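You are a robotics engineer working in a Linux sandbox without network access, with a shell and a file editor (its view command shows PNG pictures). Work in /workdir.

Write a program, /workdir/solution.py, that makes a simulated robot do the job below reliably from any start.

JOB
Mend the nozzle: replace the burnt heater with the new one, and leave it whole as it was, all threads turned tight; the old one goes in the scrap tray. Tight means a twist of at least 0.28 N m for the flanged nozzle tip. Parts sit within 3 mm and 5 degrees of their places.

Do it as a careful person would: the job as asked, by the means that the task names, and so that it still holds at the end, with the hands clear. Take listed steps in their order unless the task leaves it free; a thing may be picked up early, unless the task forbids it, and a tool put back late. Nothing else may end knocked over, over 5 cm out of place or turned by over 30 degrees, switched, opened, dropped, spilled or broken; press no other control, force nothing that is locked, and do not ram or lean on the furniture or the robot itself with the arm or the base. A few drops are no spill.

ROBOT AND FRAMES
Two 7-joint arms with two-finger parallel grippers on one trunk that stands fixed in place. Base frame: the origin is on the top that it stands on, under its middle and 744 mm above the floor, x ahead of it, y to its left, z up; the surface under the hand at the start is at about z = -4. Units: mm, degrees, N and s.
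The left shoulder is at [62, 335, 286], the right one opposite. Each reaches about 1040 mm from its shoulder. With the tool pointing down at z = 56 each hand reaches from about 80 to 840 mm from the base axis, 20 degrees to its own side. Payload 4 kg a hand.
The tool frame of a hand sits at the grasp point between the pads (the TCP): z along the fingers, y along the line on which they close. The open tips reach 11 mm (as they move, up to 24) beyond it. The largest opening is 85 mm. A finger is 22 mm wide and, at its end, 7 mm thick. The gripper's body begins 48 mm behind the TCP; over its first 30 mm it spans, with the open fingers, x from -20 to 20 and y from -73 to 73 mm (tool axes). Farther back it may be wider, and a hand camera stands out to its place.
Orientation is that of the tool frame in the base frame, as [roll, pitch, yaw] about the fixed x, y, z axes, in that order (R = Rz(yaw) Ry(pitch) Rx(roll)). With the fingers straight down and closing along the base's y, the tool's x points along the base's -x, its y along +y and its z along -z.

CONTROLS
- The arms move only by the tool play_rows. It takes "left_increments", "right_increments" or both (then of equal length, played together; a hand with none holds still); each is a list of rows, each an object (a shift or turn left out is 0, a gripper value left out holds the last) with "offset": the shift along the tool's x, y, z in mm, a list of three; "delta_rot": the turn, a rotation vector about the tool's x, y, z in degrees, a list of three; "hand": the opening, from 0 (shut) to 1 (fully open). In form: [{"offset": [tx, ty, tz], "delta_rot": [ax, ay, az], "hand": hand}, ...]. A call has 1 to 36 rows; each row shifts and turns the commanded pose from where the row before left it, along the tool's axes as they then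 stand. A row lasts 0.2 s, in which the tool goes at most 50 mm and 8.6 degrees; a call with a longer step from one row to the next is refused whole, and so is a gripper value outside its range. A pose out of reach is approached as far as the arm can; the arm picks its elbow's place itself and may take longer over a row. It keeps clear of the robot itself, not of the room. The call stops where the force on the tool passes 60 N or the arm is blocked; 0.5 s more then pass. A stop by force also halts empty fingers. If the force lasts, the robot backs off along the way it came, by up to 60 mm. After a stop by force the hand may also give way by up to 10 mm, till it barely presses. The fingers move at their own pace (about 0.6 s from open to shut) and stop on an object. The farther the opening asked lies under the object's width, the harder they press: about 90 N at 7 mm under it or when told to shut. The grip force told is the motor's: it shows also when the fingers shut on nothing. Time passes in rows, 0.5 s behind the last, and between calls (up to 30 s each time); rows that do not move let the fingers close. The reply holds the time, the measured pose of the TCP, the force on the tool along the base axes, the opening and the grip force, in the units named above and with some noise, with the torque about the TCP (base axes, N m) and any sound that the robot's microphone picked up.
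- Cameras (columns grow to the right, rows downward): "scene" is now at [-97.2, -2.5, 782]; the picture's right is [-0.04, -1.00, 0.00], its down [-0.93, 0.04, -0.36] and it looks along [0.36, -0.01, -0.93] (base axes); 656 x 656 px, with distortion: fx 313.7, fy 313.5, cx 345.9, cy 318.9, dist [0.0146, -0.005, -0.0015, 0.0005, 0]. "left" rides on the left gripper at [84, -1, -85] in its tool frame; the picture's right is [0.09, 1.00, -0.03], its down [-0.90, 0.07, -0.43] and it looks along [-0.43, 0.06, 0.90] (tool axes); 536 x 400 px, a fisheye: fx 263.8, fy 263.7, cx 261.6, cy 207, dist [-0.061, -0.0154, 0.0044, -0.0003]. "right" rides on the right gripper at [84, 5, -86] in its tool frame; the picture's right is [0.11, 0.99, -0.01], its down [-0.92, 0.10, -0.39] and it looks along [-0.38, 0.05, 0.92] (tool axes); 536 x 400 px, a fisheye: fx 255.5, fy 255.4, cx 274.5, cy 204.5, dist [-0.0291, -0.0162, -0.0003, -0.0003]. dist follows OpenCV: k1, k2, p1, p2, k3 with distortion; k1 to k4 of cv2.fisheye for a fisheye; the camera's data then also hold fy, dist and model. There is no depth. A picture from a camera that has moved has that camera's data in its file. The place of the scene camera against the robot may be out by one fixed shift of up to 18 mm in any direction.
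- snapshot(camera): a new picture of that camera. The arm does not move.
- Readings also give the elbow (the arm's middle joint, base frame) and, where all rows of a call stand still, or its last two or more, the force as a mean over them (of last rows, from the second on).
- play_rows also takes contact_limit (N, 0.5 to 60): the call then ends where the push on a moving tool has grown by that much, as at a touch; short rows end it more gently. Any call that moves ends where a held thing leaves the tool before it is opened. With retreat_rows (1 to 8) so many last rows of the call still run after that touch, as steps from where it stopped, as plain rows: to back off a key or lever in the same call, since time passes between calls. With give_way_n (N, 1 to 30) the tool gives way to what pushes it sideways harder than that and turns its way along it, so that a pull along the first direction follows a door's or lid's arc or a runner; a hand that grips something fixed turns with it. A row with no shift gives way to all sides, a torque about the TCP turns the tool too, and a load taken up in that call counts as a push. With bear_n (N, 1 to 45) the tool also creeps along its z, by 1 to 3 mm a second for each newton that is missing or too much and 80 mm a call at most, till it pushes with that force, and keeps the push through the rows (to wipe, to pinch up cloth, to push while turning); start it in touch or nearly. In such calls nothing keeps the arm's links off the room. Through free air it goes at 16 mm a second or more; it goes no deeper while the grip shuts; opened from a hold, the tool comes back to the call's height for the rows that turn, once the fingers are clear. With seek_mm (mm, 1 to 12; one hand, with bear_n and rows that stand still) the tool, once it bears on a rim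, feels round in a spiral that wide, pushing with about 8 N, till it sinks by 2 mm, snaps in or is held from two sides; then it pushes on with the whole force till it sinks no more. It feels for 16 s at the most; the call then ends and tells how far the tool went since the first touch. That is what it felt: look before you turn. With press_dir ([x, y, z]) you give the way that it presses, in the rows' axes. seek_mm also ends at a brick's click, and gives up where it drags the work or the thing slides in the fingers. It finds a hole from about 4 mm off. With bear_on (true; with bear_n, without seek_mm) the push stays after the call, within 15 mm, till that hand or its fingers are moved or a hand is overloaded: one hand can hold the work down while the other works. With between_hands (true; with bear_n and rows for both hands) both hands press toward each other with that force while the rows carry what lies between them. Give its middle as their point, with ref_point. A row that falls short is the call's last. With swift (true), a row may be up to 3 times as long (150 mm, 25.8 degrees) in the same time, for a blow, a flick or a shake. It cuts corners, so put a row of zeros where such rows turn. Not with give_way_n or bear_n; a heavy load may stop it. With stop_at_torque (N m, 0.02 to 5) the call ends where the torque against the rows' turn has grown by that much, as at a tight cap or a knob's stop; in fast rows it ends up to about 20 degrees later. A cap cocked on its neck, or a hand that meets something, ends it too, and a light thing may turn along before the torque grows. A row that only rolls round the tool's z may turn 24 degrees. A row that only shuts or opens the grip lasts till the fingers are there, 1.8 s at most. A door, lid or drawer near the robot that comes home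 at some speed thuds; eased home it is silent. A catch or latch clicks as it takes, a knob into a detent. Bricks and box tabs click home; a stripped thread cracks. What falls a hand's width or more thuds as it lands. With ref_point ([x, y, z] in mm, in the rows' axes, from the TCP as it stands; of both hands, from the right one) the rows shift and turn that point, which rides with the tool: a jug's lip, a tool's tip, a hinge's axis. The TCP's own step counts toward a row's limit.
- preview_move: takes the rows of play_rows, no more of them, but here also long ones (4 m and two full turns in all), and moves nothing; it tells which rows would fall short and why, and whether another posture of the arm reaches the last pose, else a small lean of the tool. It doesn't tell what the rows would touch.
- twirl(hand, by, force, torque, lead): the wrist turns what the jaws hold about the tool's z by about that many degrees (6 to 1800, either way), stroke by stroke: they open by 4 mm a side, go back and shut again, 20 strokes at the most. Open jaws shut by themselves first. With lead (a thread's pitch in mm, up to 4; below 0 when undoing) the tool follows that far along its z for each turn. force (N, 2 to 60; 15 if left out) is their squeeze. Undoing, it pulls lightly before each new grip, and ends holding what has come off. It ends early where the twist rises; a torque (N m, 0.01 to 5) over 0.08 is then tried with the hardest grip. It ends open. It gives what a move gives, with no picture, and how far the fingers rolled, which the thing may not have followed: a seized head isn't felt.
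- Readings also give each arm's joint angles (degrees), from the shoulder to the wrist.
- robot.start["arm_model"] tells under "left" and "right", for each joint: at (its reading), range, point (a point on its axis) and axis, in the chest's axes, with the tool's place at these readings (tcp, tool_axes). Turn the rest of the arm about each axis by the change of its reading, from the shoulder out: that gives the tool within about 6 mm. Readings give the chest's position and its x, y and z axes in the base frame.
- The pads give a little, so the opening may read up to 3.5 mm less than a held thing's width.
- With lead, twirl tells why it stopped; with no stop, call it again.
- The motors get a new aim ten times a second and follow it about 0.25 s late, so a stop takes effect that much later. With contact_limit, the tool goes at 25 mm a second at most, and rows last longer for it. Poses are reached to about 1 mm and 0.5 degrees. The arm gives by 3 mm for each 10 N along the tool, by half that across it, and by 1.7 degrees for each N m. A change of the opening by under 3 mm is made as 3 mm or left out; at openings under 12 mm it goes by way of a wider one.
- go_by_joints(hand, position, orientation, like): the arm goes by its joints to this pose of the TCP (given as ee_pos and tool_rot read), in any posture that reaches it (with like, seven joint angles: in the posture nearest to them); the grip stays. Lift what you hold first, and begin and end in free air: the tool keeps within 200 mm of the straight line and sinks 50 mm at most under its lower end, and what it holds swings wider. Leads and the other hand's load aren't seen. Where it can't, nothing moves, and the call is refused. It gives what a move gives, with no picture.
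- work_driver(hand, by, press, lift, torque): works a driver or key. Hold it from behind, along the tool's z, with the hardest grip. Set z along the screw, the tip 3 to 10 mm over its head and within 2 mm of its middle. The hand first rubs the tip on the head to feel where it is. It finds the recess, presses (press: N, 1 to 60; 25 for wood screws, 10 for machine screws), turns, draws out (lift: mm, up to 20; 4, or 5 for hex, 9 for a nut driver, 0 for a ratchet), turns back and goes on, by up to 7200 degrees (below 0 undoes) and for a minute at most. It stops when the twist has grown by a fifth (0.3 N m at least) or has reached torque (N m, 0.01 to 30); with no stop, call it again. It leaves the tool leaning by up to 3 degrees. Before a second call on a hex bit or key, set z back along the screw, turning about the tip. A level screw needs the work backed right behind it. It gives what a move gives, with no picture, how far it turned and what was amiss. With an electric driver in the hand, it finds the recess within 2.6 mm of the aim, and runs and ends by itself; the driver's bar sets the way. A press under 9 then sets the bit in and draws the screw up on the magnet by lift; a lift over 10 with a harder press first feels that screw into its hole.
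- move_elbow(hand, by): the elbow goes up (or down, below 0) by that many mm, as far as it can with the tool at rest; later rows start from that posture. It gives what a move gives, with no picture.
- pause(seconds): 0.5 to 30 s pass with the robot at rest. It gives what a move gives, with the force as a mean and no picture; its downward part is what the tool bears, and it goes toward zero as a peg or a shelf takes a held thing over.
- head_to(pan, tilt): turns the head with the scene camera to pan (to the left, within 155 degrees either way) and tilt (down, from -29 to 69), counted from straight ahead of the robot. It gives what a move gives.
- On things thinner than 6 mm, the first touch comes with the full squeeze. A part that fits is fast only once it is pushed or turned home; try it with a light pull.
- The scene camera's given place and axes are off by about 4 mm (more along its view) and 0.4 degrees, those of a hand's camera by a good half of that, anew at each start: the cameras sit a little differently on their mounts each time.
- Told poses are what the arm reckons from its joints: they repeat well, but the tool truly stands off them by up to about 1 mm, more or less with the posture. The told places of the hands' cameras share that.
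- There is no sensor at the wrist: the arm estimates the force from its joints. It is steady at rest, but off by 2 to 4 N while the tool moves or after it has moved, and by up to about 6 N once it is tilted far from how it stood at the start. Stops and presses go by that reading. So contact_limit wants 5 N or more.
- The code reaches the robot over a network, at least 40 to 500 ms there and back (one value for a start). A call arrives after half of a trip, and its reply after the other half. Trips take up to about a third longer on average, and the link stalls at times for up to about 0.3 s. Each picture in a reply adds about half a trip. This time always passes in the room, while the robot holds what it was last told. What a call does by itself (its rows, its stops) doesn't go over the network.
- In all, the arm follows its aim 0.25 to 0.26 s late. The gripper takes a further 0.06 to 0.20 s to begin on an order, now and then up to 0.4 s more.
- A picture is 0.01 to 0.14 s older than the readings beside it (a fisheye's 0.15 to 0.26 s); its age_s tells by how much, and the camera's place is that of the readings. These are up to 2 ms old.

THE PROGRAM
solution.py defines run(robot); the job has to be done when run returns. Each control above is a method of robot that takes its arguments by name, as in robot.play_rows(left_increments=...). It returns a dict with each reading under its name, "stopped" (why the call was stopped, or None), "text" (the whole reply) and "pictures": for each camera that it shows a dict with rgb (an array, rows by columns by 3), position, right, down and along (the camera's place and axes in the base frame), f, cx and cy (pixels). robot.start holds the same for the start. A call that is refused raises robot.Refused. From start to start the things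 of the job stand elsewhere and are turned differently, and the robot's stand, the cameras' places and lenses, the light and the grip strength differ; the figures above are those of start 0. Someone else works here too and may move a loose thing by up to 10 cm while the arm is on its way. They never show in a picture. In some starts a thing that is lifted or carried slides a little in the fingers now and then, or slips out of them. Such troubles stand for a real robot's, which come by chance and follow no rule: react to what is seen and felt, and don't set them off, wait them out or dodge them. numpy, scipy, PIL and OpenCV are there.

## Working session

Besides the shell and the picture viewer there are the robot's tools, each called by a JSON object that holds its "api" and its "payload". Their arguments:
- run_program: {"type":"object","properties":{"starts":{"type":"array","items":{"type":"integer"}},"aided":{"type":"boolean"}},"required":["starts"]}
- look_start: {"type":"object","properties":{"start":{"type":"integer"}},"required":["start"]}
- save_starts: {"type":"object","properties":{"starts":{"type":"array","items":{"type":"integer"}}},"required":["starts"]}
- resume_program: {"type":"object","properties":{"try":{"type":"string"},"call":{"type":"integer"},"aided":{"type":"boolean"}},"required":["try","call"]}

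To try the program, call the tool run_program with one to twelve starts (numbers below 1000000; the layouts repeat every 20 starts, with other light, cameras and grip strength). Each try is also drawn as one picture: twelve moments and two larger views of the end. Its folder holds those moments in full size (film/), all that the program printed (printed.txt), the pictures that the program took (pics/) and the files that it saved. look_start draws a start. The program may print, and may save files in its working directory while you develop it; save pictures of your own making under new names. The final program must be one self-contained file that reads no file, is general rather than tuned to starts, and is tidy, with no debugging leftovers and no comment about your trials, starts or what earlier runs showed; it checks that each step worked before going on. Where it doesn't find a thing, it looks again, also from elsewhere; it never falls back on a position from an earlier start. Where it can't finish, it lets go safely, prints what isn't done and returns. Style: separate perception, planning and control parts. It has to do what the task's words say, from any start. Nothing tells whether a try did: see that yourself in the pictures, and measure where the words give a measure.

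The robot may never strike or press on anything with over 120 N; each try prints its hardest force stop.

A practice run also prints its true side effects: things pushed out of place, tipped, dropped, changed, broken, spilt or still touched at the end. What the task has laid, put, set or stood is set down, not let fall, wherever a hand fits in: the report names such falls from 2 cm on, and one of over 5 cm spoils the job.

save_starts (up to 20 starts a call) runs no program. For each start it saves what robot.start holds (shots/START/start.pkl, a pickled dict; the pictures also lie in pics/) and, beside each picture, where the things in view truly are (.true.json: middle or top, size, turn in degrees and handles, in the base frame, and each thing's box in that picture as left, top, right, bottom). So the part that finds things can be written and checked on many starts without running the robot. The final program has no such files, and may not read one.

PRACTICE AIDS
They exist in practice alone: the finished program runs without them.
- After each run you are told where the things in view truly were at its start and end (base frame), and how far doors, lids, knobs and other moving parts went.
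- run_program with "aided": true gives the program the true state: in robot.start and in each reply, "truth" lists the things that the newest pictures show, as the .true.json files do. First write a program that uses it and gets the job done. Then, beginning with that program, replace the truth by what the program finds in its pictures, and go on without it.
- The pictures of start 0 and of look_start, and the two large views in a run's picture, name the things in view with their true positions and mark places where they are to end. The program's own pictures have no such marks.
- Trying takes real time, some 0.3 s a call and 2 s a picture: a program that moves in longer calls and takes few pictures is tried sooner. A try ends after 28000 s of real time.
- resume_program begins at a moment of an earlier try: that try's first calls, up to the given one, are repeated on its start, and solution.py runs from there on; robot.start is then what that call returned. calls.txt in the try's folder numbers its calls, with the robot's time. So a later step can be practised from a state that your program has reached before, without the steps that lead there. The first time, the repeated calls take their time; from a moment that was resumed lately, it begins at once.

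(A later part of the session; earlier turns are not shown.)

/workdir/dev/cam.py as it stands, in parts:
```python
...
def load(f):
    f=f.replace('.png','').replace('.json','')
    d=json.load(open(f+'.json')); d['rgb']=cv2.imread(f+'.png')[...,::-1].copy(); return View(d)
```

View /workdir/runs/022_start46/film.png

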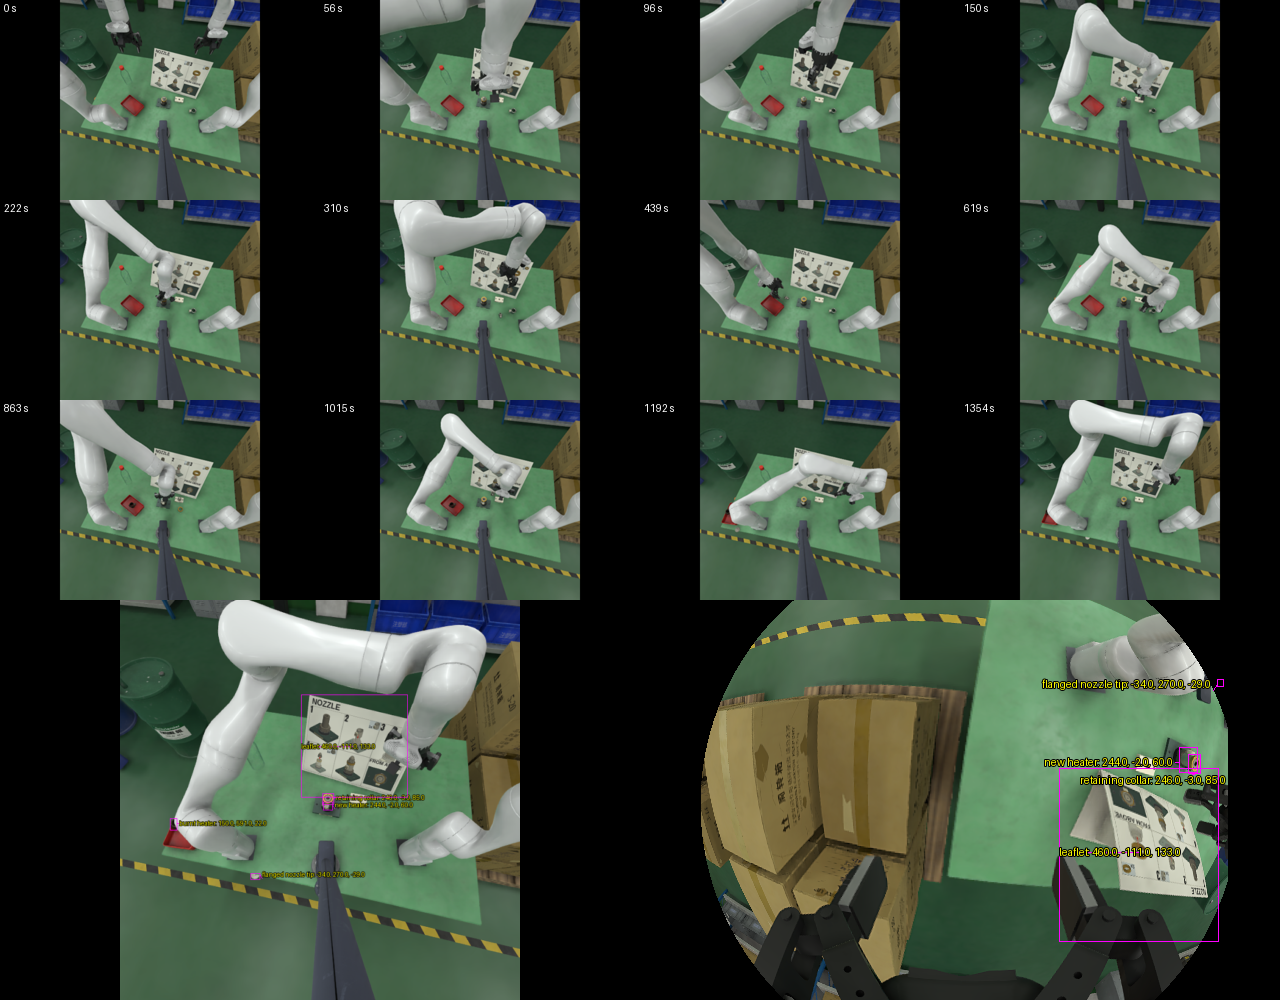

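```bash
cd /workdir; sed -n '509,512p;524,528p;545,600p' runs/022_start46/printed.txt | grep -v " pic " | sed 's/ Tz [-0-9.]*//; s/\[ *-\?1[78][0-9.]* /[/2; s/  */ /g' | cut -c1-215
```

```text
 #651 976.6 5 contact [ 280.8 -134. 66.3] [179.9 9.9 154.3] F [ 0.4 -1.9 -3.7] w 25.9 g 41 q [ 30 68 -77 98 80 77 80] el 446
 #652 978.9 9 [242.2 -1.4 149.8] [-179.9 9.8 154.3] F [ 0. -1.4 -0.7] w 36.0 g 0 q [ 15 56 -92 119 68 78 73] el 528 heard: thud
INJECT drop nozzle tip+ [242.2 -1.4 149.8]
The nozzle tip: injected; trying again.
 #672 1015.2 36 [ 316.6 -153.6 112.5] [179.8 20. 160.2] F [-0.4 -0.2 -0.9] w 85.1 g 0 q [ 33 60 -72 96 81 76 74] el 498
 #676 1019.3 12 [ 309.4 -198.4 159.3] [-179.8 19.9 -140. ] F [ 0.4 0.1 -1.2] w 85.1 g 0 q [ 52 63 -61 58 64 98 39] el 483
CONFIRM nozzle tip 0.09 [ 349. -164.2 18.4] lean 35 dir -4 face 23.0 TRUE [340.0, -78.0, 13.0] face 98 tilt 108 (0.3s)
 #708 1075.3 26 [305. -90.8 105.9] [-179.8 19.9 -160.1] F [ 1.3 -0.3 -1.3] w 85.1 g 0 q [ 34 64 -75 96 76 90 35] el 476
 #712 1079.2 11 [311.6 -57.1 106.1] [179.9 20. 139.8] F [ 0.4 -0.8 -1.2] w 85.1 g 0 q [ 15 65 -87 118 90 77 85] el 467
CONFIRM nozzle tip 0.47 [337.8 -78.9 13.5] lean 107 dir 12 face 126.7 TRUE [340.0, -78.0, 13.0] face 98 tilt 108 (0.3s)
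MOVES ['329(87) [341.6 -78.1 26. ] y192 t30 w26 o35 -> [ 185.5 -139. 27.3] y-88 t30'] (4.7s)
 #716 1086.8 1 [311.7 -57.3 106.2] [179.9 20. 139.9] F [ 0.4 -0.8 -1.2] w 35.6 g 0 q [ 15 65 -87 118 90 77 85] el 467
 #717 1089.4 10 [340.9 -77.9 75.7] [-179.7 29.9 -168.1] F [ 0.7 0. -2. ] w 35.6 g 0 q [ 35 66 -71 102 88 92 35] el 459
 #720 1091.0 1 [341.5 -78.4 72.3] [ 179.7 30. -168.5] F [ 0.6 -0.8 -1.9] w 35.6 g 0 q [ 36 67 -70 102 88 92 36] el 456
 #721 1094.0 12 contact [340.2 -79.7 30. ] [-179.8 30.1 -168.5] F [-3.2 -0.7 3.9] w 36.0 g 1 q [ 37 72 -68 103 92 90 32] el 425
 #722 1095.1 1 [340.6 -79.7 30.3] [ 179.9 30.3 -168.3] F [-2.9 0.5 5.1] w 34.0 g 59 q [ 37 72 -68 102 92 90 32] el 425
 #723 1096.8 1 [341. -79.6 30.2] [ 179.8 30.2 -168.3] F [ 0. -0.2 -2.2] w 35.3 g 0 q [ 37 72 -68 102 92 90 32] el 425
The nozzle tip: the fingers did not close on it as planned; trying again.
 #724 1099.5 11 contact [342.8 -78.2 76.3] [ 179.9 30.2 -168.3] F [-0.7 0.9 -1.4] w 35.3 g 0 q [ 36 67 -71 102 88 92 36] el 457
 #726 1102.0 8 [338.4 -79.6 163.9] [ 180. -0.4 -179.9] F [ 0.9 -0.5 -0.9] w 35.3 g 0 q [ 67 -92 87 67 92 74] el 453
 #727 1103.1 1 [338.3 -79.6 163.7] [ 180. -0.4 -179.9] F [ 0.9 -0.5 -0.8] w 85.1 g 0 q [ 67 -92 87 67 92 74] el 453
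 #731 1112.2 36 [304.6 -21. 159.6] [-180. 14.3 60.1] F [-0.4 -0.8 0.1] w 85.1 g 0 q [ 10 33 -51 108 17 45 -126] el 640
 #732 1114.2 7 [327.7 -28.1 153.6] [179.8 19.9 99.8] F [-0.6 0.5 -0.8] w 85.1 g 0 q [ 20 24 -34 117 8 25 -156] el 670
 #736 1119.7 19 [338.9 -79.7 233.4] [180. -0.1 0.2] F [-0.2 -0.7 -0.8] w 85.1 g 0 q [ 26 39 -54 81 32 76 -81] el 617
CONFIRM nozzle tip 0.45 [338.3 -80.1 13.3] lean 106 dir 14 face 127.9 TRUE [340.0, -79.0, 13.0] face 100 tilt 108 (0.4s)
MOVES ['418(189) [346. -78.3 26.3] y194 t10 w26 o35 -> [ 193.4 -141. 28. ] y-166 t10'] (4.3s)
 #740 1126.6 1 [338.9 -79.6 233.6] [180. -0.1 0.2] F [-0.1 -0.7 -0.7] w 35.6 g 0 q [ 26 39 -54 81 32 76 -82] el 617
 #741 1133.6 31 [345.6 -78.2 76.4] [ 179.9 10.2 -166.5] F [-0.3 0.1 0. ] w 35.6 g 0 q [ 23 67 -77 96 76 82 51] el 454
 #744 1135.2 1 [346.4 -78.3 72.3] [ 179.9 9.7 -166.5] F [ 0.8 -0.2 -0.1] w 35.6 g 0 q [ 23 68 -77 96 76 82 51] el 451
 #745 1138.2 12 contact [345. -79.5 28.8] [-179.8 9.7 -166.7] F [-2. -0.4 3.5] w 36.0 g 0 q [ 24 72 -74 98 81 78 49] el 425
 #746 1139.4 1 [346. -79.3 29.8] [-179.8 9.7 -166.7] F [-1.6 -1. 7. ] w 29.5 g 59 q [ 24 72 -74 98 81 78 49] el 425
FIND_IN_HAND [10. 0.1 12.6] moved [-0.3 0.1 -2.4] swing -1.3 (0.0s)
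 #749 1141.4 3 contact [347. -77.5 39.5] [ 179.9 9.7 -166.5] F [ 0.6 -0.3 -2.2] w 29.5 g 59 q [ 24 70 -74 97 79 79 50] el 433
 #750 1142.5 8 [ 289.7 -101. 69.9] [-179.8 10. -166.4] F [-0.3 -0.4 -1.2] w 18.0 g 0 q [ 30 67 -76 97 76 82 43] el 453 stopped in row 4 (left hand): the held thing left the tool; the commanded pose is now the measur
The nozzle tip: it slipped out of the fingers; trying again.
 #751 1145.3 11 contact [ 290. -100.5 120.6] [-179.8 10. -166.5] F [-0.2 -1.4 -0.7] w 18.0 g 0 q [ 29 63 -80 95 71 85 46] el 482
 #753 1147.2 6 [ 249.3 -100.5 270. ] [-180. 0. 178.4] F [0.9 0.3 0. ] w 18.0 g 0 q [ 27 56 -95 82 56 99 69] el 528
 #754 1148.5 1 [ 249.5 -100.5 269.8] [179.9 0. 178. ] F [ 1.2 0.3 -0.1] w 84.8 g 0 q [ 27 56 -95 82 56 99 69] el 527
 #758 1154.1 20 [ 308.5 -136.2 270.1] [-179.7 0. -61.8] F [ 0.8 -0.2 -0.7] w 84.8 g 0 q [ 32 46 -67 69 42 89 -30] el 580
 #762 1159.7 20 [311.5 -68. 269.7] [-179.9 0.2 58.3] F [ 0.1 -0.7 -1.8] w 84.8 g 0 q [ 32 29 -41 82 19 76 -132] el 655
SEARCH nozzle tip ['0.18 [ 326.2 -273.5 16.7] lean 38 dir 43 face 43.9', '0.17 [ 351.7 -227.4 19.4] lean 38 dir 77 face 74.1', '0.12 [ 382.6 -248.9 14.7] lean 109 dir -81 face 39.9'] TRUE [164.0, 246.0, -9.0] face 9
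 #766 1175.5 34 [ 325.3 -273.5 166.5] [-179.8 0. -160.2] F [ 1. -0.3 -0.7] w 84.8 g 0 q [ 49 70 -75 42 66 96 71] el 439
 #770 1179.6 12 [ 287. -240.3 157.8] [179.8 20.1 139.7] F [ 1.2 -0.8 -1.2] w 84.8 g 0 q [ 39 63 -78 83 82 79 99] el 483
 #774 1183.6 11 [ 294.1 -284.9 110.1] [-179.9 19.8 -159.9] F [ 0.8 -1.3 -1.3] w 84.8 g 0 q [ 61 72 -64 46 76 95 59] el 423
CONFIRM nozzle tip 0.12 [ 325.5 -273.5 17. ] lean 38 dir 41 face 18.7 TRUE [11.0, 488.0, -11.0] face 107 tilt 175 (0.2s)
SEARCH nozzle tip ['0.16 [ 319.8 -269.3 19.3] lean 38 dir 112 face 138.4', '0.16 [ 424.2 -175.8 18.5] lean 38 dir -153 face -119.4', '0.13 [ 361. -130.1 15.8] lean 105 dir 84 face -96.7'] TRUE [11.0, 488.0, -11.0] f
 #778 1193.5 5 [ 300.8 -227.7 160.8] [179.8 19.9 179.8] F [-0.3 -1. -1.1] w 84.8 g 0 q [ 48 63 -71 70 76 91 67] el 485
 #782 1201.8 33 [ 351.2 -227.3 240.1] [179.9 0. 0.3] F [ 0.1 -0.1 -0.8] w 84.8 g 0 q [ 46 57 -57 43 45 95 -82] el 519
```

```bash
cd /workdir; python - <<'E'
import pickle
L=pickle.load(open('runs/022_start46/log.pkl','rb')); last={}
for i,e in enumerate(L):
    for k,t in e['truth'].items():
        c=t.get('centre') or t.get('top')
        if k in last and max(abs(a-b) for a,b in zip(c,last[k][0]))>3 and (i>100 or k in('leaflet','water bottle')) and not (k=='scrap tray' and abs(c[1]-last[k][0][1])<3): print(i,'#'+e['tag'],k,last[k],'->',c,t.get('tilt'))
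        last[k]=c,i
print({k:v for k,v in last.items()}, len(L))
E
```

```text
103 #560 new heater ([179.0, -239.0, 18.0], 102) -> [243.0, -2.0, 129.0] 1
104 #570 new heater ([243.0, -2.0, 129.0], 103) -> [244.0, -2.0, 60.0] 0
112 #605 retaining collar ([196.0, -143.0, 4.0], 111) -> [245.0, -2.0, 114.0] 0
113 #616 retaining collar ([245.0, -2.0, 114.0], 112) -> [246.0, -3.0, 85.0] 0
121 #658 flanged nozzle tip ([284.0, -136.0, 26.0], 120) -> [340.0, -78.0, 13.0] 108
137 #729 leaflet ([454.0, -108.0, 133.0], 136) -> [458.0, -110.0, 133.0] 0
142 #756 flanged nozzle tip ([341.0, -80.0, 13.0], 141) -> [310.0, 43.0, -10.0] 178
143 #760 flanged nozzle tip ([310.0, 43.0, -10.0], 142) -> [237.0, 153.0, -9.0] 177
144 #764 flanged nozzle tip ([237.0, 153.0, -9.0], 143) -> [164.0, 246.0, -9.0] 175
144 #764 burnt heater ([216.0, 257.0, 22.0], 143) -> [150.0, 591.0, 22.0] 0
145 #768 flanged nozzle tip ([164.0, 246.0, -9.0], 144) -> [63.0, 420.0, -10.0] 176
146 #772 flanged nozzle tip ([63.0, 420.0, -10.0], 145) -> [29.0, 456.0, -10.0] 176
147 #776 flanged nozzle tip ([29.0, 456.0, -10.0], 146) -> [11.0, 488.0, -11.0] 175
148 #780 flanged nozzle tip ([11.0, 488.0, -11.0], 147) -> [13.0, 510.0, -11.0] 175
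149 #784 flanged nozzle tip ([13.0, 510.0, -11.0], 148) -> [18.0, 533.0, -11.0] 176
149 #784 scrap tray ([217.0, 259.0, 3.0], 143) -> [136.0, 559.0, 3.0] None
150 #789 flanged nozzle tip ([18.0, 533.0, -11.0], 149) -> [21.0, 550.0, -11.0] 175
151 #793 flanged nozzle tip ([21.0, 550.0, -11.0], 150) -> [25.0, 574.0, -10.0] 175
152 #797 flanged nozzle tip ([25.0, 574.0, -10.0], 151) -> [25.0, 580.0, -11.0] 176
153 #801 flanged nozzle tip ([25.0, 580.0, -11.0], 152) -> [27.0, 589.0, -11.0] 176
154 #805 flanged nozzle tip ([27.0, 589.0, -11.0], 153) -> [30.0, 605.0, -11.0] 175
155 #809 flanged nozzle tip ([30.0, 605.0, -11.0], 154) -> [32.0, 617.0, -11.0] 176
156 #813 flanged nozzle tip ([32.0, 617.0, -11.0], 155) -> [33.0, 626.0, -11.0] 175
157 #817 flanged nozzle tip ([33.0, 626.0, -11.0], 156) -> [21.0, 588.0, -28.0] 175
158 #822 flanged nozzle tip ([21.0, 588.0, -28.0], 157) -> [16.0, 556.0, -29.0] 175
159 #826 flanged nozzle tip ([16.0, 556.0, -29.0], 158) -> [12.0, 541.0, -29.0] 176
160 #833 flanged nozzle tip ([12.0, 541.0, -29.0], 159) -> [6.0, 501.0, -28.0] 176
161 #837 flanged nozzle tip ([6.0, 501.0, -28.0], 160) -> [3.0, 485.0, -29.0] 176
162 #843 flanged nozzle tip ([3.0, 485.0, -29.0], 161) -> [0.0, 472.0, -29.0] 178
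163 #847 flanged nozzle tip ([0.0, 472.0, -29.0], 162) -> [-1.0, 462.0, -29.0] 175
164 #851 flanged nozzle tip ([-1.0, 462.0, -29.0], 163) -> [-3.0, 450.0, -28.0] 175
165 #855 flanged nozzle tip ([-3.0, 450.0, -28.0], 164) -> [-5.0, 439.0, -29.0] 175
166 #859 flanged nozzle tip ([-5.0, 439.0, -29.0], 165) -> [-7.0, 426.0, -29.0] 175
167 #863 flanged nozzle tip ([-7.0, 426.0, -29.0], 166) -> [-9.0, 415.0, -28.0] 178
168 #867 flanged nozzle tip ([-9.0, 415.0, -28.0], 167) -> [-19.0, 358.0, -29.0] 175
169 #871 flanged nozzle tip ([-19.0, 358.0, -29.0], 168) -> [-22.0, 331.0, -29.0] 175
170 #875 flanged nozzle tip ([-22.0, 331.0, -29.0], 169) -> [-26.0, 317.0, -28.0] 176
{'new heater': ([244.0, -2.0, 60.0], 170), 'retaining collar': ([246.0, -3.0, 85.0], 170), 'flanged nozzle tip': ([-26.0, 317.0, -28.0], 170), 'burnt heater': ([150.0, 591.0, 22.0], 170), 'scrap tray': ([136.0, 559.0, 3.0], 167), 'water bottle': ([452.0, 326.0, 99.0], 167), 'leaflet': ([460.0, -111.0, 133.0], 170)} 171
```

```bash
cd /workdir && ls && wc -l src/* && cat src/h_control.py
```

```text
dev
pics
runs
shots
solution.py
src
start0
v
  231 src/a_geometry.py
   25 src/b_shapes.py
  175 src/c_view.py
  228 src/d_find.py
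  102 src/e_parts.py
   97 src/f_scene.py
  308 src/g_plan.py
  614 src/h_control.py
 1780 total


# ======================================================================================
# Control
# ======================================================================================

class Setback(Exception):
    """A step went wrong, but may be tried again."""


class Dropped(Setback):
    """The held part left the fingers."""


class Failure(Exception):
    """The job cannot be finished."""


class Hand:
    """Moves one hand and takes its pictures."""

    def __init__(self, robot, side):
        model = robot.start["arm_model"][side]
        self.robot, self.side = robot, side
        self.arm = Arm(at_height(model["point"][0], 0) + robot.start["chest position"])
        self.sense = model["axis"][0][2]
        self.camera_error = np.zeros(6)
        self.note(robot.start)

    def read(self, name):
        return self.readings[f"{self.side}_{name}"]

    def note(self, reply):
        self.readings = reply
        self.width, self.twist = self.read("gripper_width"), self.read("ft_torque")[2]
        self.axes = Rotation.from_euler("xyz", self.read("tool_rot"), degrees=True).as_matrix()
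        tilt = np.degrees(np.arctan2(-self.axes[2, 0], -self.axes[2, 2]))
        self.pose = self.arm.unwound(Pose(np.array(self.read("ee_pos"), float), azimuth(self.axes[:, 1]) + 90, tilt),
                                     self.sense * self.read("joint angles")[6])

    def play(self, rows, **limit):
        """Play rows; True if the given limit of force or torque ended them."""
        for first in range(0, len(rows), 36):
            self.note(self.robot.play_rows(**{f"{self.side}_increments": rows[first:first + 36]}, **limit))
            stopped = self.readings["stopped"]
            if stopped and "left the tool" in stopped:
                raise Dropped("it slipped out of the fingers")
            if stopped and not limit:
                raise Setback(stopped)
            if stopped:
                return True
        return False

    def rows(self, corners, shift, angle):
        rows, place, axes = [], self.pose.place, self.axes
        for pose in path([self.pose, *corners], shift, angle):
            rows.append({"offset": ((pose.place - place) @ axes).tolist(),
                         "delta_rot": Rotation.from_matrix(axes.T @ pose.axes).as_rotvec(degrees=True).tolist()})
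            place, axes = pose.place, pose.axes
        return rows

    def can_follow(self, corners):
        rows = [row for row in self.rows(corners, 300, 45) if np.abs([*row.values()]).max() > 1e-6]
        try:
            return "fall short" not in self.robot.preview_move(**{f"{self.side}_increments": rows[:36] or [{}]})["text"]
        except self.robot.Refused:
            return False

    def follow(self, corners, step=32):
        self.play(self.rows(corners, step, 7))
        goal = corners[-1]
        if np.linalg.norm(self.pose.place - goal.place) > 6 or np.abs(self.axes - goal.axes).max() > 0.08:
            raise Setback("the arm fell short of its goal")

    def go(self, pose, step=8):
        """Go straight to a pose nearby."""
        self.follow([pose._replace(yaw=self.pose.yaw + wrap(pose.yaw - self.pose.yaw))], step)

    def feel(self, height, limit=7, step=2.5):
        """Go straight up or down to a height; True if something was met on the way."""
        count = int(abs(height - self.pose.place[2]) / step) + 1
        offset = (height - self.pose.place[2]) / count * self.axes[2]
        return self.play([{"offset": offset.tolist()}] * count, contact_limit=limit)

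    def rise(self, height):
        """Go straight up, as far as the arm can; True if something held the hand back."""
        return self.feel(self.pose.place[2] + max(height, 0), limit=25, step=5)

    def line_up(self, pose):
        """Come down onto a pose from just above it, correcting sideways at each step."""
        for height in (4, 2, 0):
            self.go(pose.raised(height))
            if span(self.pose.place - pose.place) < 0.4 and np.abs(self.axes - pose.axes).max() < 0.008:
                break

    def seek(self):
        """Bear down and feel round for the hole."""
        self.play([{}] * 4, bear_n=12, seek_mm=5, press_dir=(-self.axes[2]).tolist())

    def roll(self, angle, sink=0.0, step=15, **limit):
        """Turn clockwise as seen from above."""
        count = int(np.ceil(max(abs(angle) / step, 1)))
        return self.play([{"offset": [0, 0, sink / count], "delta_rot": [0, 0, angle / count]}] * count, **limit)

    def set_fingers(self, width):
        self.play([{"hand": float(np.clip(width / 85, 0, 1))}])

    def steady_twist(self):
        self.play([{}] * 2)
        return self.twist

    def swing_to(self, pose):
        """Go by the joints to a pose high in free air, ending with the elbow up; False if the arm cannot."""
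        arm = self.arm
        elbow = arm.elbow(pose)
        upper, fore = (np.degrees(np.arctan2(link @ heading(arm.bearing(pose)), link[2])) for link in
                       (elbow - arm.shoulder, arm.wrist(pose) - elbow))
        joints = [self.sense * arm.bearing(pose), upper, 0, fore - upper, 0, 180 - fore,
                  self.sense * arm.wrist_angles(pose)[2]]
        orientation = Rotation.from_matrix(pose.axes).as_euler("xyz", degrees=True)
        try:
            self.note(self.robot.go_by_joints(hand=self.side, position=pose.place.tolist(),
                                              orientation=orientation.tolist(), like=list(map(float, joints))))
        except self.robot.Refused:
            return False
        return True

    def look(self):
        self.play([{}])
        picture = self.robot.snapshot(camera=self.side)["pictures"][self.side]
        return View(picture, self.pose, self.width).corrected(self.camera_error)


class Job:
    """The steps of the repair, each checked before the next begins."""

    HIGH = 410
    PITCH, MOST_TURNING = 1.65, 2200
    BINDING_TWIST, TIGHT_TWIST, AMPLE_TWIST = 0.25, 0.42, 0.8

    def __init__(self, robot):
        self.robot = robot
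        self.hand, self.idle = Hand(robot, "left"), Hand(robot, "right")
        self.scene, self.overview, self.holding = None, [], None

    def steps(self):
        return [("find the nozzle", self.survey),
                ("find the scrap tray and the new heater", self.find_supplies),
                ("take off the tip and the collar", self.take_apart),
                ("put the burnt heater in the scrap tray", self.scrap_old_heater),
                ("fit the new heater and the collar", self.put_together),
                ("screw the tip in tight", self.fit_tip),
                ("check the finished work", self.inspect)]

    # ---- getting about ---------------------------------------------------------------

    def planner(self, part=None):
        return Planner(self.hand.arm, self.scene, part)

    def straighten_arm(self):
        """Rise clear of everything and put the arm back into its plain posture."""
        hand = self.hand
        hand.rise(self.HIGH - 60 - hand.pose.place[2])
        bearing = hand.arm.bearing(hand.pose)
        hand.swing_to(Pose(at_height(hand.arm.shoulder + 420 * heading(bearing), self.HIGH), bearing, 0))

    def choose(self, options, corners_of):
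        """The first of the options whose way the arm can follow."""
        for afresh in (False, True):
            if afresh:
                self.straighten_arm()
            for option in options[:4] + options[4:40:4]:
                if self.hand.can_follow(corners_of(option)):
                    return option
        raise Setback("the arm cannot reach there")

    def look_from(self, planner, poses):
        hand = self.hand
        pose = self.choose(poses, lambda pose: planner.route(hand.pose, pose, 85))
        hand.follow(planner.route(hand.pose, pose, 85), step=40)
        if hand.width < 80:
            hand.set_fingers(85)
        view = hand.look()
        self.scene.map.carve(view)
        return view

    def look_over(self, middle, radius, height, count):
        planner = self.planner()
        return [self.look_from(planner, poses) for poses in planner.overviews(middle, radius, height, count)]

    def look_at(self, spot, count=3):
        planner, views = self.planner(), []
        for _ in range(count):
            views.append(self.look_from(planner, planner.viewpoints(spot, self.hand.pose, views)))
        return views

    # ---- finding things --------------------------------------------------------------

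    def park(self, hand):
        """Take a hand out of the way, high up at its own side."""
        place = at_height(hand.arm.shoulder * [1, 1.8, 0] + [170, 0, 0], 470)
        if not any(hand.swing_to(Pose(place, yaw, 0)) for yaw in (180, 90, -90, 0)):
            hand.go(hand.pose._replace(place=place), step=30)

    def find_nozzle(self):
        """Look down from one place after another until the station is found."""
        hand, shoulder = self.hand, self.hand.arm.shoulder
        far = [View(self.robot.start["pictures"]["scene"])]
        for each in (self.idle, hand):
            each.rise(440 - each.pose.place[2])
        far.append(self.idle.look())
        near = [hand.look()]
        self.park(self.idle)
        for x, y, roll in ((300, -90, -110), (330, 130, 60), (560, 200, -70), (150, -140, 0), (420, 480, 0)):
            place = np.array([x, y * np.sign(shoulder[1]), self.HIGH])
            hand.swing_to(Pose(place, azimuth(place - shoulder) + roll, 0))
            near.append(hand.look())
            station = find_station(far + near, near) if len(near) > 2 else None
            if station:
                return station, far[1:] + near
        raise Failure("the nozzle was not found")

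    def choose_hand(self, station):
        def strain(hand):
            return sum(hand.arm.strain(Pose(place, azimuth(place - hand.arm.shoulder), 0), lift=90)
                       for place in (station.tip.place, station.rested_tip.place))
        if strain(self.hand) > strain(self.idle) + 40:
            self.hand, self.idle = self.idle, self.hand
            self.park(self.idle)
            bearing = azimuth(station.place - self.hand.arm.shoulder)
            self.hand.swing_to(Pose(at_height(self.hand.arm.shoulder + 420 * heading(bearing), self.HIGH), bearing, 0))

    def touch_rest(self):
        """The table's height, from a light touch on the bolted rest."""
        hand, planner, rest = self.hand, self.planner(), self.scene.station.rest
        place = rest.place + (15.5 + finger_length(20)) * UP
        poses = ranked((planner.cost(pose.raised(3), 20, 20), pose.raised(14))
                       for pose in (Pose(place, rest.facing + yaw, 0) for yaw in range(0, 360, 30)))
        hand.set_fingers(20)
        pose = self.choose(poses, lambda pose: planner.route(hand.pose, pose, 20))
        hand.follow(planner.route(hand.pose, pose, 20))
        touched = hand.feel(place[2] - 12, limit=6, step=1)
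        table = hand.pose.place[2] - finger_length(hand.width) - 15.5
        hand.go(pose.raised(40), step=20)
        return table if touched and abs(table - rest.place[2]) < 10 else None

    def measure_station(self):
        """Fit the station closely, and with it the error in the mounting of the hand's camera."""
        scene, station = self.scene, self.scene.station
        views = self.look_at(0.75 * station.collar.place + 0.25 * station.rested_tip.place, 5)
        scene.station, error = station.fitted(views, (9, 6, 4, 3, 2, 2))
        table = self.touch_rest()
        if table is not None:
            felt = scene.station.changed(np.array([0, 0, table - scene.station.table, 0, 0]))
            scene.station, error = felt.fitted(views, (8, 5, 3, 2, 2), height_spread=0.05)
        scene.collar.body, scene.old.body = scene.station.collar, scene.station.heater
        score, scene.tip.body = scene.confirm(scene.tip, scene.station.tip, [view.corrected(error) for view in views])
        if score < Scene.POSSIBLE:
            raise Setback("the close views do not confirm it")
        self.hand.camera_error = error

    def survey(self):
        """Find the station, map what stands round it, and measure it."""
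        station, views = self.find_nozzle()
        self.choose_hand(station)
        scene = self.scene = Scene(station, [self.hand.arm.shoulder, self.idle.arm.shoulder])
        for view in views:
            scene.map.carve(view)
        self.overview = self.look_over(station.place, 200, self.HIGH, 8)
        self.overview += self.look_over(station.place, -60, self.HIGH, 3)
        scene.tray = find_tray(self.overview, station.table)
        self.measure_station()

    def find_supplies(self):
        scene, station = self.scene, self.scene.station
        views = [view.corrected(self.hand.camera_error) for view in self.overview]
        scene.tray = find_tray(views, station.table)
        if scene.tray is None:
            self.locate_tray()
        if not self.follow_up(scene.new, scene.search(scene.new, views, station.place, 430)):
            self.locate(scene.new, station.place)

    def locate_tray(self):
        scene = self.scene
        middle = (scene.tray or scene.station).place
        for radius, height, count in ((30, 250, 2), (150, self.HIGH, 4), (330, self.HIGH, 6)):
            tray = find_tray(self.look_over(middle, radius, height, count), scene.station.table)
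            if tray:
                scene.tray = tray
                return
        raise Failure("the scrap tray was not found")

    def examine(self, part, guess):
        """Look closely at a guess from several sides; True if the part is there or near it."""
        for _ in range(3):
            spot = guess.place
            guess = part.body = self.scene.identify(part, guess, self.look_at(spot))
            if guess is None or np.linalg.norm(guess.place - spot) < 45:
                break
        return part.body is not None

    def follow_up(self, part, sightings):
        return any(self.examine(part, body) for score, body in sightings[:2] if score > Scene.POSSIBLE)

    def locate(self, part, last_seen):
        """Find a part: first where it is thought to be, then in ever wider rings."""
        if part.body is not None and self.examine(part, part.body):
            return
        for ring, height, count, radius in ((40, 270, 3, 220), (190, self.HIGH, 6, 430), (330, self.HIGH, 8, 600)):
            views = self.look_over(last_seen, ring, height, count)
            if self.follow_up(part, self.scene.search(part, views, last_seen, radius)):
                return
        raise Failure(f"the {part.name} was not found")

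    # ---- moving parts ----------------------------------------------------------------

    def reach_for(self, part, pose, opening):
        """Bring the open fingers round a part, after a last look that it is still there."""
        hand, others = self.hand, self.scene.bodies(part)
        above = pose.raised(50)
        hand.set_fingers(opening)
        hand.follow(self.planner().route(hand.pose, above, opening))
        view = hand.look()
        by = fit_edges([view], lambda by: [part.body.moved(by)], [2, 2, 0.3], others, (3, 2, 2))
        support, count = edge_support([view], part.body.moved(by), others)
        if count > 40 and (support < Scene.LIKELY or span(by) > 3.5):
            raise Setback("it is no longer where it was")
        hand.line_up(above.raised(-8))
        if hand.feel(pose.place[2], limit=9, step=4) and hand.pose.place[2] > pose.place[2] + 3:
            raise Setback("the fingers met something on the way down")

    def close_on(self, part, width, opening, slack=2.0, squeeze=8):
        """Grip a part, and check by its width that it lies between the pads as planned."""
        hand = self.hand
        hand.set_fingers(width - squeeze)
        self.holding = part, opening
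        if not -3.5 < hand.width - width < slack:
            self.let_go()
            raise Setback("the fingers did not close on it as planned")

    def let_go(self):
        if self.holding:
            (_, opening), self.holding = self.holding, None
            self.hand.set_fingers(opening)

    def unscrew(self):
        """Undo the tip stroke by stroke until a light pull lifts it; ends holding it."""
        hand, tip = self.hand, self.scene.tip
        pose, length, width = self.grip_tip()
        for _ in range(self.MOST_TURNING // length):
            rise = self.PITCH * length / 360
            hand.roll(-length, -rise)
            before = hand.pose.place[2]
            hand.play([{"offset": [0, 0, -1.5]}] * 2)
            if hand.pose.place[2] - before > 1.5:
                return pose.holding(tip.body)._replace(axes=np.diag([1.0, -1, -1]))
            hand.play([{"offset": [0, 0, 3]}])
            self.let_go()
            hand.roll(length, step=20)
            pose, tip.body = pose.raised(rise), tip.body.moved(rise * UP)
            hand.go(pose)
            self.close_on(tip, width, width + ROOM, slack=3)
        self.let_go()
        raise Setback("it did not come loose")

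    def grip_tip(self):
        """Take the tip on the barrel by two flats; gives the grip, the stroke that fits there, and the width."""
        hand, tip, planner = self.hand, self.scene.tip, self.planner(self.scene.tip)
        tip.body = tip.body._replace(place=at_height(self.scene.station.place, tip.body.place[2]),
                                     axes=attitude(tip.body.facing))
        pose, length = self.choose(planner.strokes(tip.body), lambda way: planner.route(hand.pose, way[0], 50))
        width = 26.8 * tip.body.scale
        self.reach_for(tip, pose, width + ROOM)
        self.close_on(tip, width, width + ROOM)
        return pose, length, width

    def lower(self, pose, depth):
        """Lower a held part onto or into its place; True if it went all the way."""
        hand = self.hand
        hand.line_up(pose.raised(depth + 6))
        touched = hand.feel(pose.place[2] - 8)
        if depth and hand.pose.place[2] > pose.place[2] + 3:
            hand.seek()
            if hand.pose.place[2] > pose.place[2] + 3:
                hand.feel(pose.place[2] - 4)
        elif not touched:
            hand.feel(pose.place[2] - 16)
        return hand.pose.place[2] < pose.place[2] + (7 if depth else 10)

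    def pick_up(self, part, grasp):
        """Grip a part, or unscrew it; gives its body in the hand's axes."""
        if part is self.scene.tip and span(part.body.place - self.scene.station.place) < 10:
            return self.unscrew()
        self.reach_for(part, grasp.pose, grasp.opening)
        self.close_on(part, grasp.width, grasp.opening, slack=2.5 if grasp.exact else 6)
        held = self.hand.pose.holding(part.body)
        held.place[1] = grasp.pose.to_own(part.body.place)[1]
        return held

    def carry_out(self, part, move):
        """Pick a part up and set it down as planned, making up for any slide in the fingers."""
        hand, planner = self.hand, self.planner(part)
        goal = move.release.carrying(move.grasp.pose.holding(part.body))
        depth = max(planner.solid(goal.place) - goal.bottom, 0) if move.perch is not None else 0
        held = self.pick_up(part, move.grasp)
        seen = find_in_hand(held, hand.look(), [0])
        if hand.rise(max(planner.solid(part.body.place) - part.body.bottom, 0) + 12):
            raise Setback("it is caught on something")
        for _ in range(3):
            above = release_pose(move.release, held, goal).raised(depth + 18)
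            hand.follow(planner.route(hand.pose, above, hand.width, held))
            now = find_in_hand(seen, hand.look(), [0, 3, 6, 10])
            if hand.width < move.grasp.width - 6.5:
                raise Dropped("the fingers are empty")
            swing = Rotation.from_matrix(now.axes @ seen.axes.T).as_rotvec(degrees=True)
            if np.linalg.norm(now.place - seen.place) > 1.5 or abs(swing[1]) > 2.5:
                held, seen = held.moved(now.place - seen.place, swing), now
            if self.lower(release_pose(move.release, held, goal), depth):
                part.body = hand.pose.carrying(held)._replace(place=goal.place)
                self.let_go()
                hand.rise(45)
                return
        raise Setback("it did not go into its place")

    def put_aside(self):
        """Set down whatever is still in the fingers on a free spot."""
        hand, (part, _) = self.hand, self.holding
        planner = self.planner(part)
        poses = [Pose(spot + 75 * UP, azimuth(spot - hand.arm.shoulder) + roll, hand.pose.tilt)
                 for spot, _ in planner.free_spots()[:3] for roll in range(-120, 121, 60)]
        load = Body(HEATER, 20 * UP, np.eye(3), 1.2)
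        try:
            if not hand.rise(60):
                pose = ranked((planner.cost(pose.raised(-45)), pose) for pose in poses)[0]
                hand.follow(planner.route(hand.pose, pose, hand.width, load))
            hand.feel(self.scene.station.table + 10)
        except Setback as setback:
            print(f"Setting the {part.name} aside: {setback}.")
        part.body = None
        self.let_go()

    def move_on(self, part, detour, **goal):
        """Carry out the best move toward a goal that the arm can follow."""
        hand, planner = self.hand, self.planner(part)

        def way(move):
            there = planner.route(hand.pose, move.grasp.pose, move.grasp.opening)
            return there + planner.route(there[-1], move.release, move.grasp.width, move.grasp.pose.holding(part.body))
        move = self.choose(planner.moves(detour=detour, **goal), way)
        try:
            self.carry_out(part, move)
        except Setback:
            part.failed_grips.append(move.grasp.pose)
            raise

    def bring(self, part, arrived, **goal):
        """Move a part until it is seen to have arrived. One that fell into its place is set down there anew."""
        hand, last_seen, moves, fell_at = self.hand, (part.body or self.scene.station).place, 0, -np.inf
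        for count in range(14):
            try:
                self.locate(part, last_seen)
                last_seen = part.body.place
                if goal.get("to_tray"):
                    self.locate_tray()
                if arrived(part.body) and count > fell_at + 3:
                    return
                self.move_on(part, 40 * moves, **goal)
                last_seen, moves, fell_at = part.body.place, moves + 1, -np.inf
            except Setback as setback:
                print(f"The {part.name}: {setback}; trying again.")
                if self.holding and isinstance(setback, Dropped):
                    part.body, self.holding, moves, fell_at = None, None, 0, count
                elif self.holding:
                    self.put_aside()
                if part.body is None:
                    last_seen = hand.pose.place
                hand.rise(50)
        raise Failure(f"the {part.name} could not be brought to its place")

    def seat(self, part, perch):
        self.bring(part, lambda body: sits_on(body, perch), perch=perch)

    # ---- the repair ------------------------------------------------------------------

    def take_apart(self):
        scene = self.scene
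        self.seat(scene.tip, scene.station.rested_tip)
        self.bring(scene.collar, lambda body: body.bottom < scene.station.table + 2.5 and body.lean < 5
                   and scene.margin_in_tray(body.place) < 0)

    def scrap_old_heater(self):
        scene = self.scene
        self.bring(scene.old, lambda body: scene.margin_in_tray(body.place) > 18
                   and body.bottom < scene.station.table + 10, to_tray=True)

    def put_together(self):
        scene, station = self.scene, self.scene.station
        self.seat(scene.new, station.heater)
        self.seat(scene.collar, station.collar)

    def pull_tight(self, idle):
        """Turn on in small steps with the hardest grip until the twist is ample or the pads begin to slide.

        Ends open, and gives the twist that the tip bore.
        """
        hand = self.hand
        hand.set_fingers(hand.width - 12)
        flats = hand.width
        for _ in range(14):
            hand.roll(1.2)
            if hand.twist - idle > self.AMPLE_TWIST or hand.width > flats + 0.9:
                break
        loaded = max(hand.twist, hand.steady_twist())
        self.let_go()
        return loaded - hand.steady_twist()

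    def screw_in(self):
        """Turn the tip in stroke by stroke with a light grip until it binds, then pull it tight."""
        hand, tip, seat = self.hand, self.scene.tip, self.scene.station.tip
        pose, length, width = self.grip_tip()
        thread, turned = tip.body.place[2] - seat.place[2] + 1.5, 0
        while turned < self.MOST_TURNING:
            begin = pose._replace(yaw=pose.yaw + length + wrap(hand.pose.yaw - pose.yaw, 60))
            self.let_go()
            hand.roll(wrap(hand.pose.yaw - begin.yaw), step=20)
            hand.go(begin.raised(-min(self.PITCH * turned / 360, thread)))
            idle = hand.steady_twist()
            self.close_on(tip, width, width + ROOM, squeeze=4.5)
            hand.roll(4, 0.7)
            binds = (hand.twist - idle > self.BINDING_TWIST
                     or hand.roll(length - 4, self.PITCH * length / 360, step=5, stop_at_torque=self.BINDING_TWIST))
            if binds and self.pull_tight(idle) > self.TIGHT_TWIST:
                tip.body = seat._replace(axes=attitude(hand.pose.yaw))
                return
            turned += max(wrap(begin.yaw - hand.pose.yaw), 40)
        raise Setback("it did not come tight")

    def fit_tip(self):
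        hand, tip = self.hand, self.scene.tip
        for _ in range(4):
            self.seat(tip, self.scene.station.loose_tip)
            try:
                return self.screw_in()
            except Setback as setback:
                print(f"The {tip.name}: {setback}; trying again.")
            finally:
                self.let_go()
                hand.rise(50)
        raise Failure("the tip could not be turned tight")

    def faults(self):
        """The names of the nozzle's parts that are not seen in their places."""
        scene, station = self.scene, self.scene.station
        views = self.look_at(station.collar.place, 4)
        wrong = []
        for part, seat in ((scene.tip, station.tip), (scene.collar, station.collar), (scene.new, station.heater)):
            score, body = scene.confirm(part, part.body or seat, views)
            askew = part is scene.new and abs(wrap(body.facing - seat.facing)) > 4.5
            if score < Scene.POSSIBLE or askew or np.linalg.norm(body.place - seat.place) > 2.8:
                wrong.append(part.name)
        return wrong

    def inspect(self):
        wrong = self.faults()
        if wrong:
            print(f"Out of place: {', '.join(wrong)}; fitting the parts again.")
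            self.take_apart()
            self.put_together()
            self.fit_tip()
            wrong = self.faults()
        self.scrap_old_heater()
        if wrong:
            raise Failure(f"out of place: {', '.join(wrong)}")

    def withdraw(self):
        """Leave nothing in the fingers, and lift the hand clear of the work."""
        if self.holding:
            self.put_aside()
        self.hand.rise(300 - self.hand.pose.place[2])


def sits_on(body, perch):
    """Whether a part is on a perch; a heater must also face its way, and the tip may be screwed part way in."""
    offset = body.place - perch.place
    if body.solids is TIP:
        return span(offset) < 4 and -6 < offset[2] < 3 and body.lean < 9
    askew = body.solids is HEATER and abs(wrap(body.facing - perch.facing)) > 2.5
    return span(offset) < 2.5 and abs(offset[2]) < 2.5 and body.lean < 4 and not askew


def attempt(name, step):
    """Carry out a step, and begin it again after a setback."""
    for _ in range(2):
        try:
            return step()
        except Setback as setback:
            print(f"Could not {name}: {setback}; trying again.")
    return step()


def run(robot):
    job = Job(robot)
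    steps = job.steps()
    try:
        while steps:
            attempt(*steps[0])
            steps.pop(0)
        print("The nozzle is mended.")
    except Exception as reason:
        print(f"Stopped: {reason}. Not done: {'; '.join(name for name, _ in steps)}.")
    try:
        job.withdraw()
    except (Setback, robot.Refused) as reason:
        print(f"The hand could not be lifted clear: {reason}.")
```

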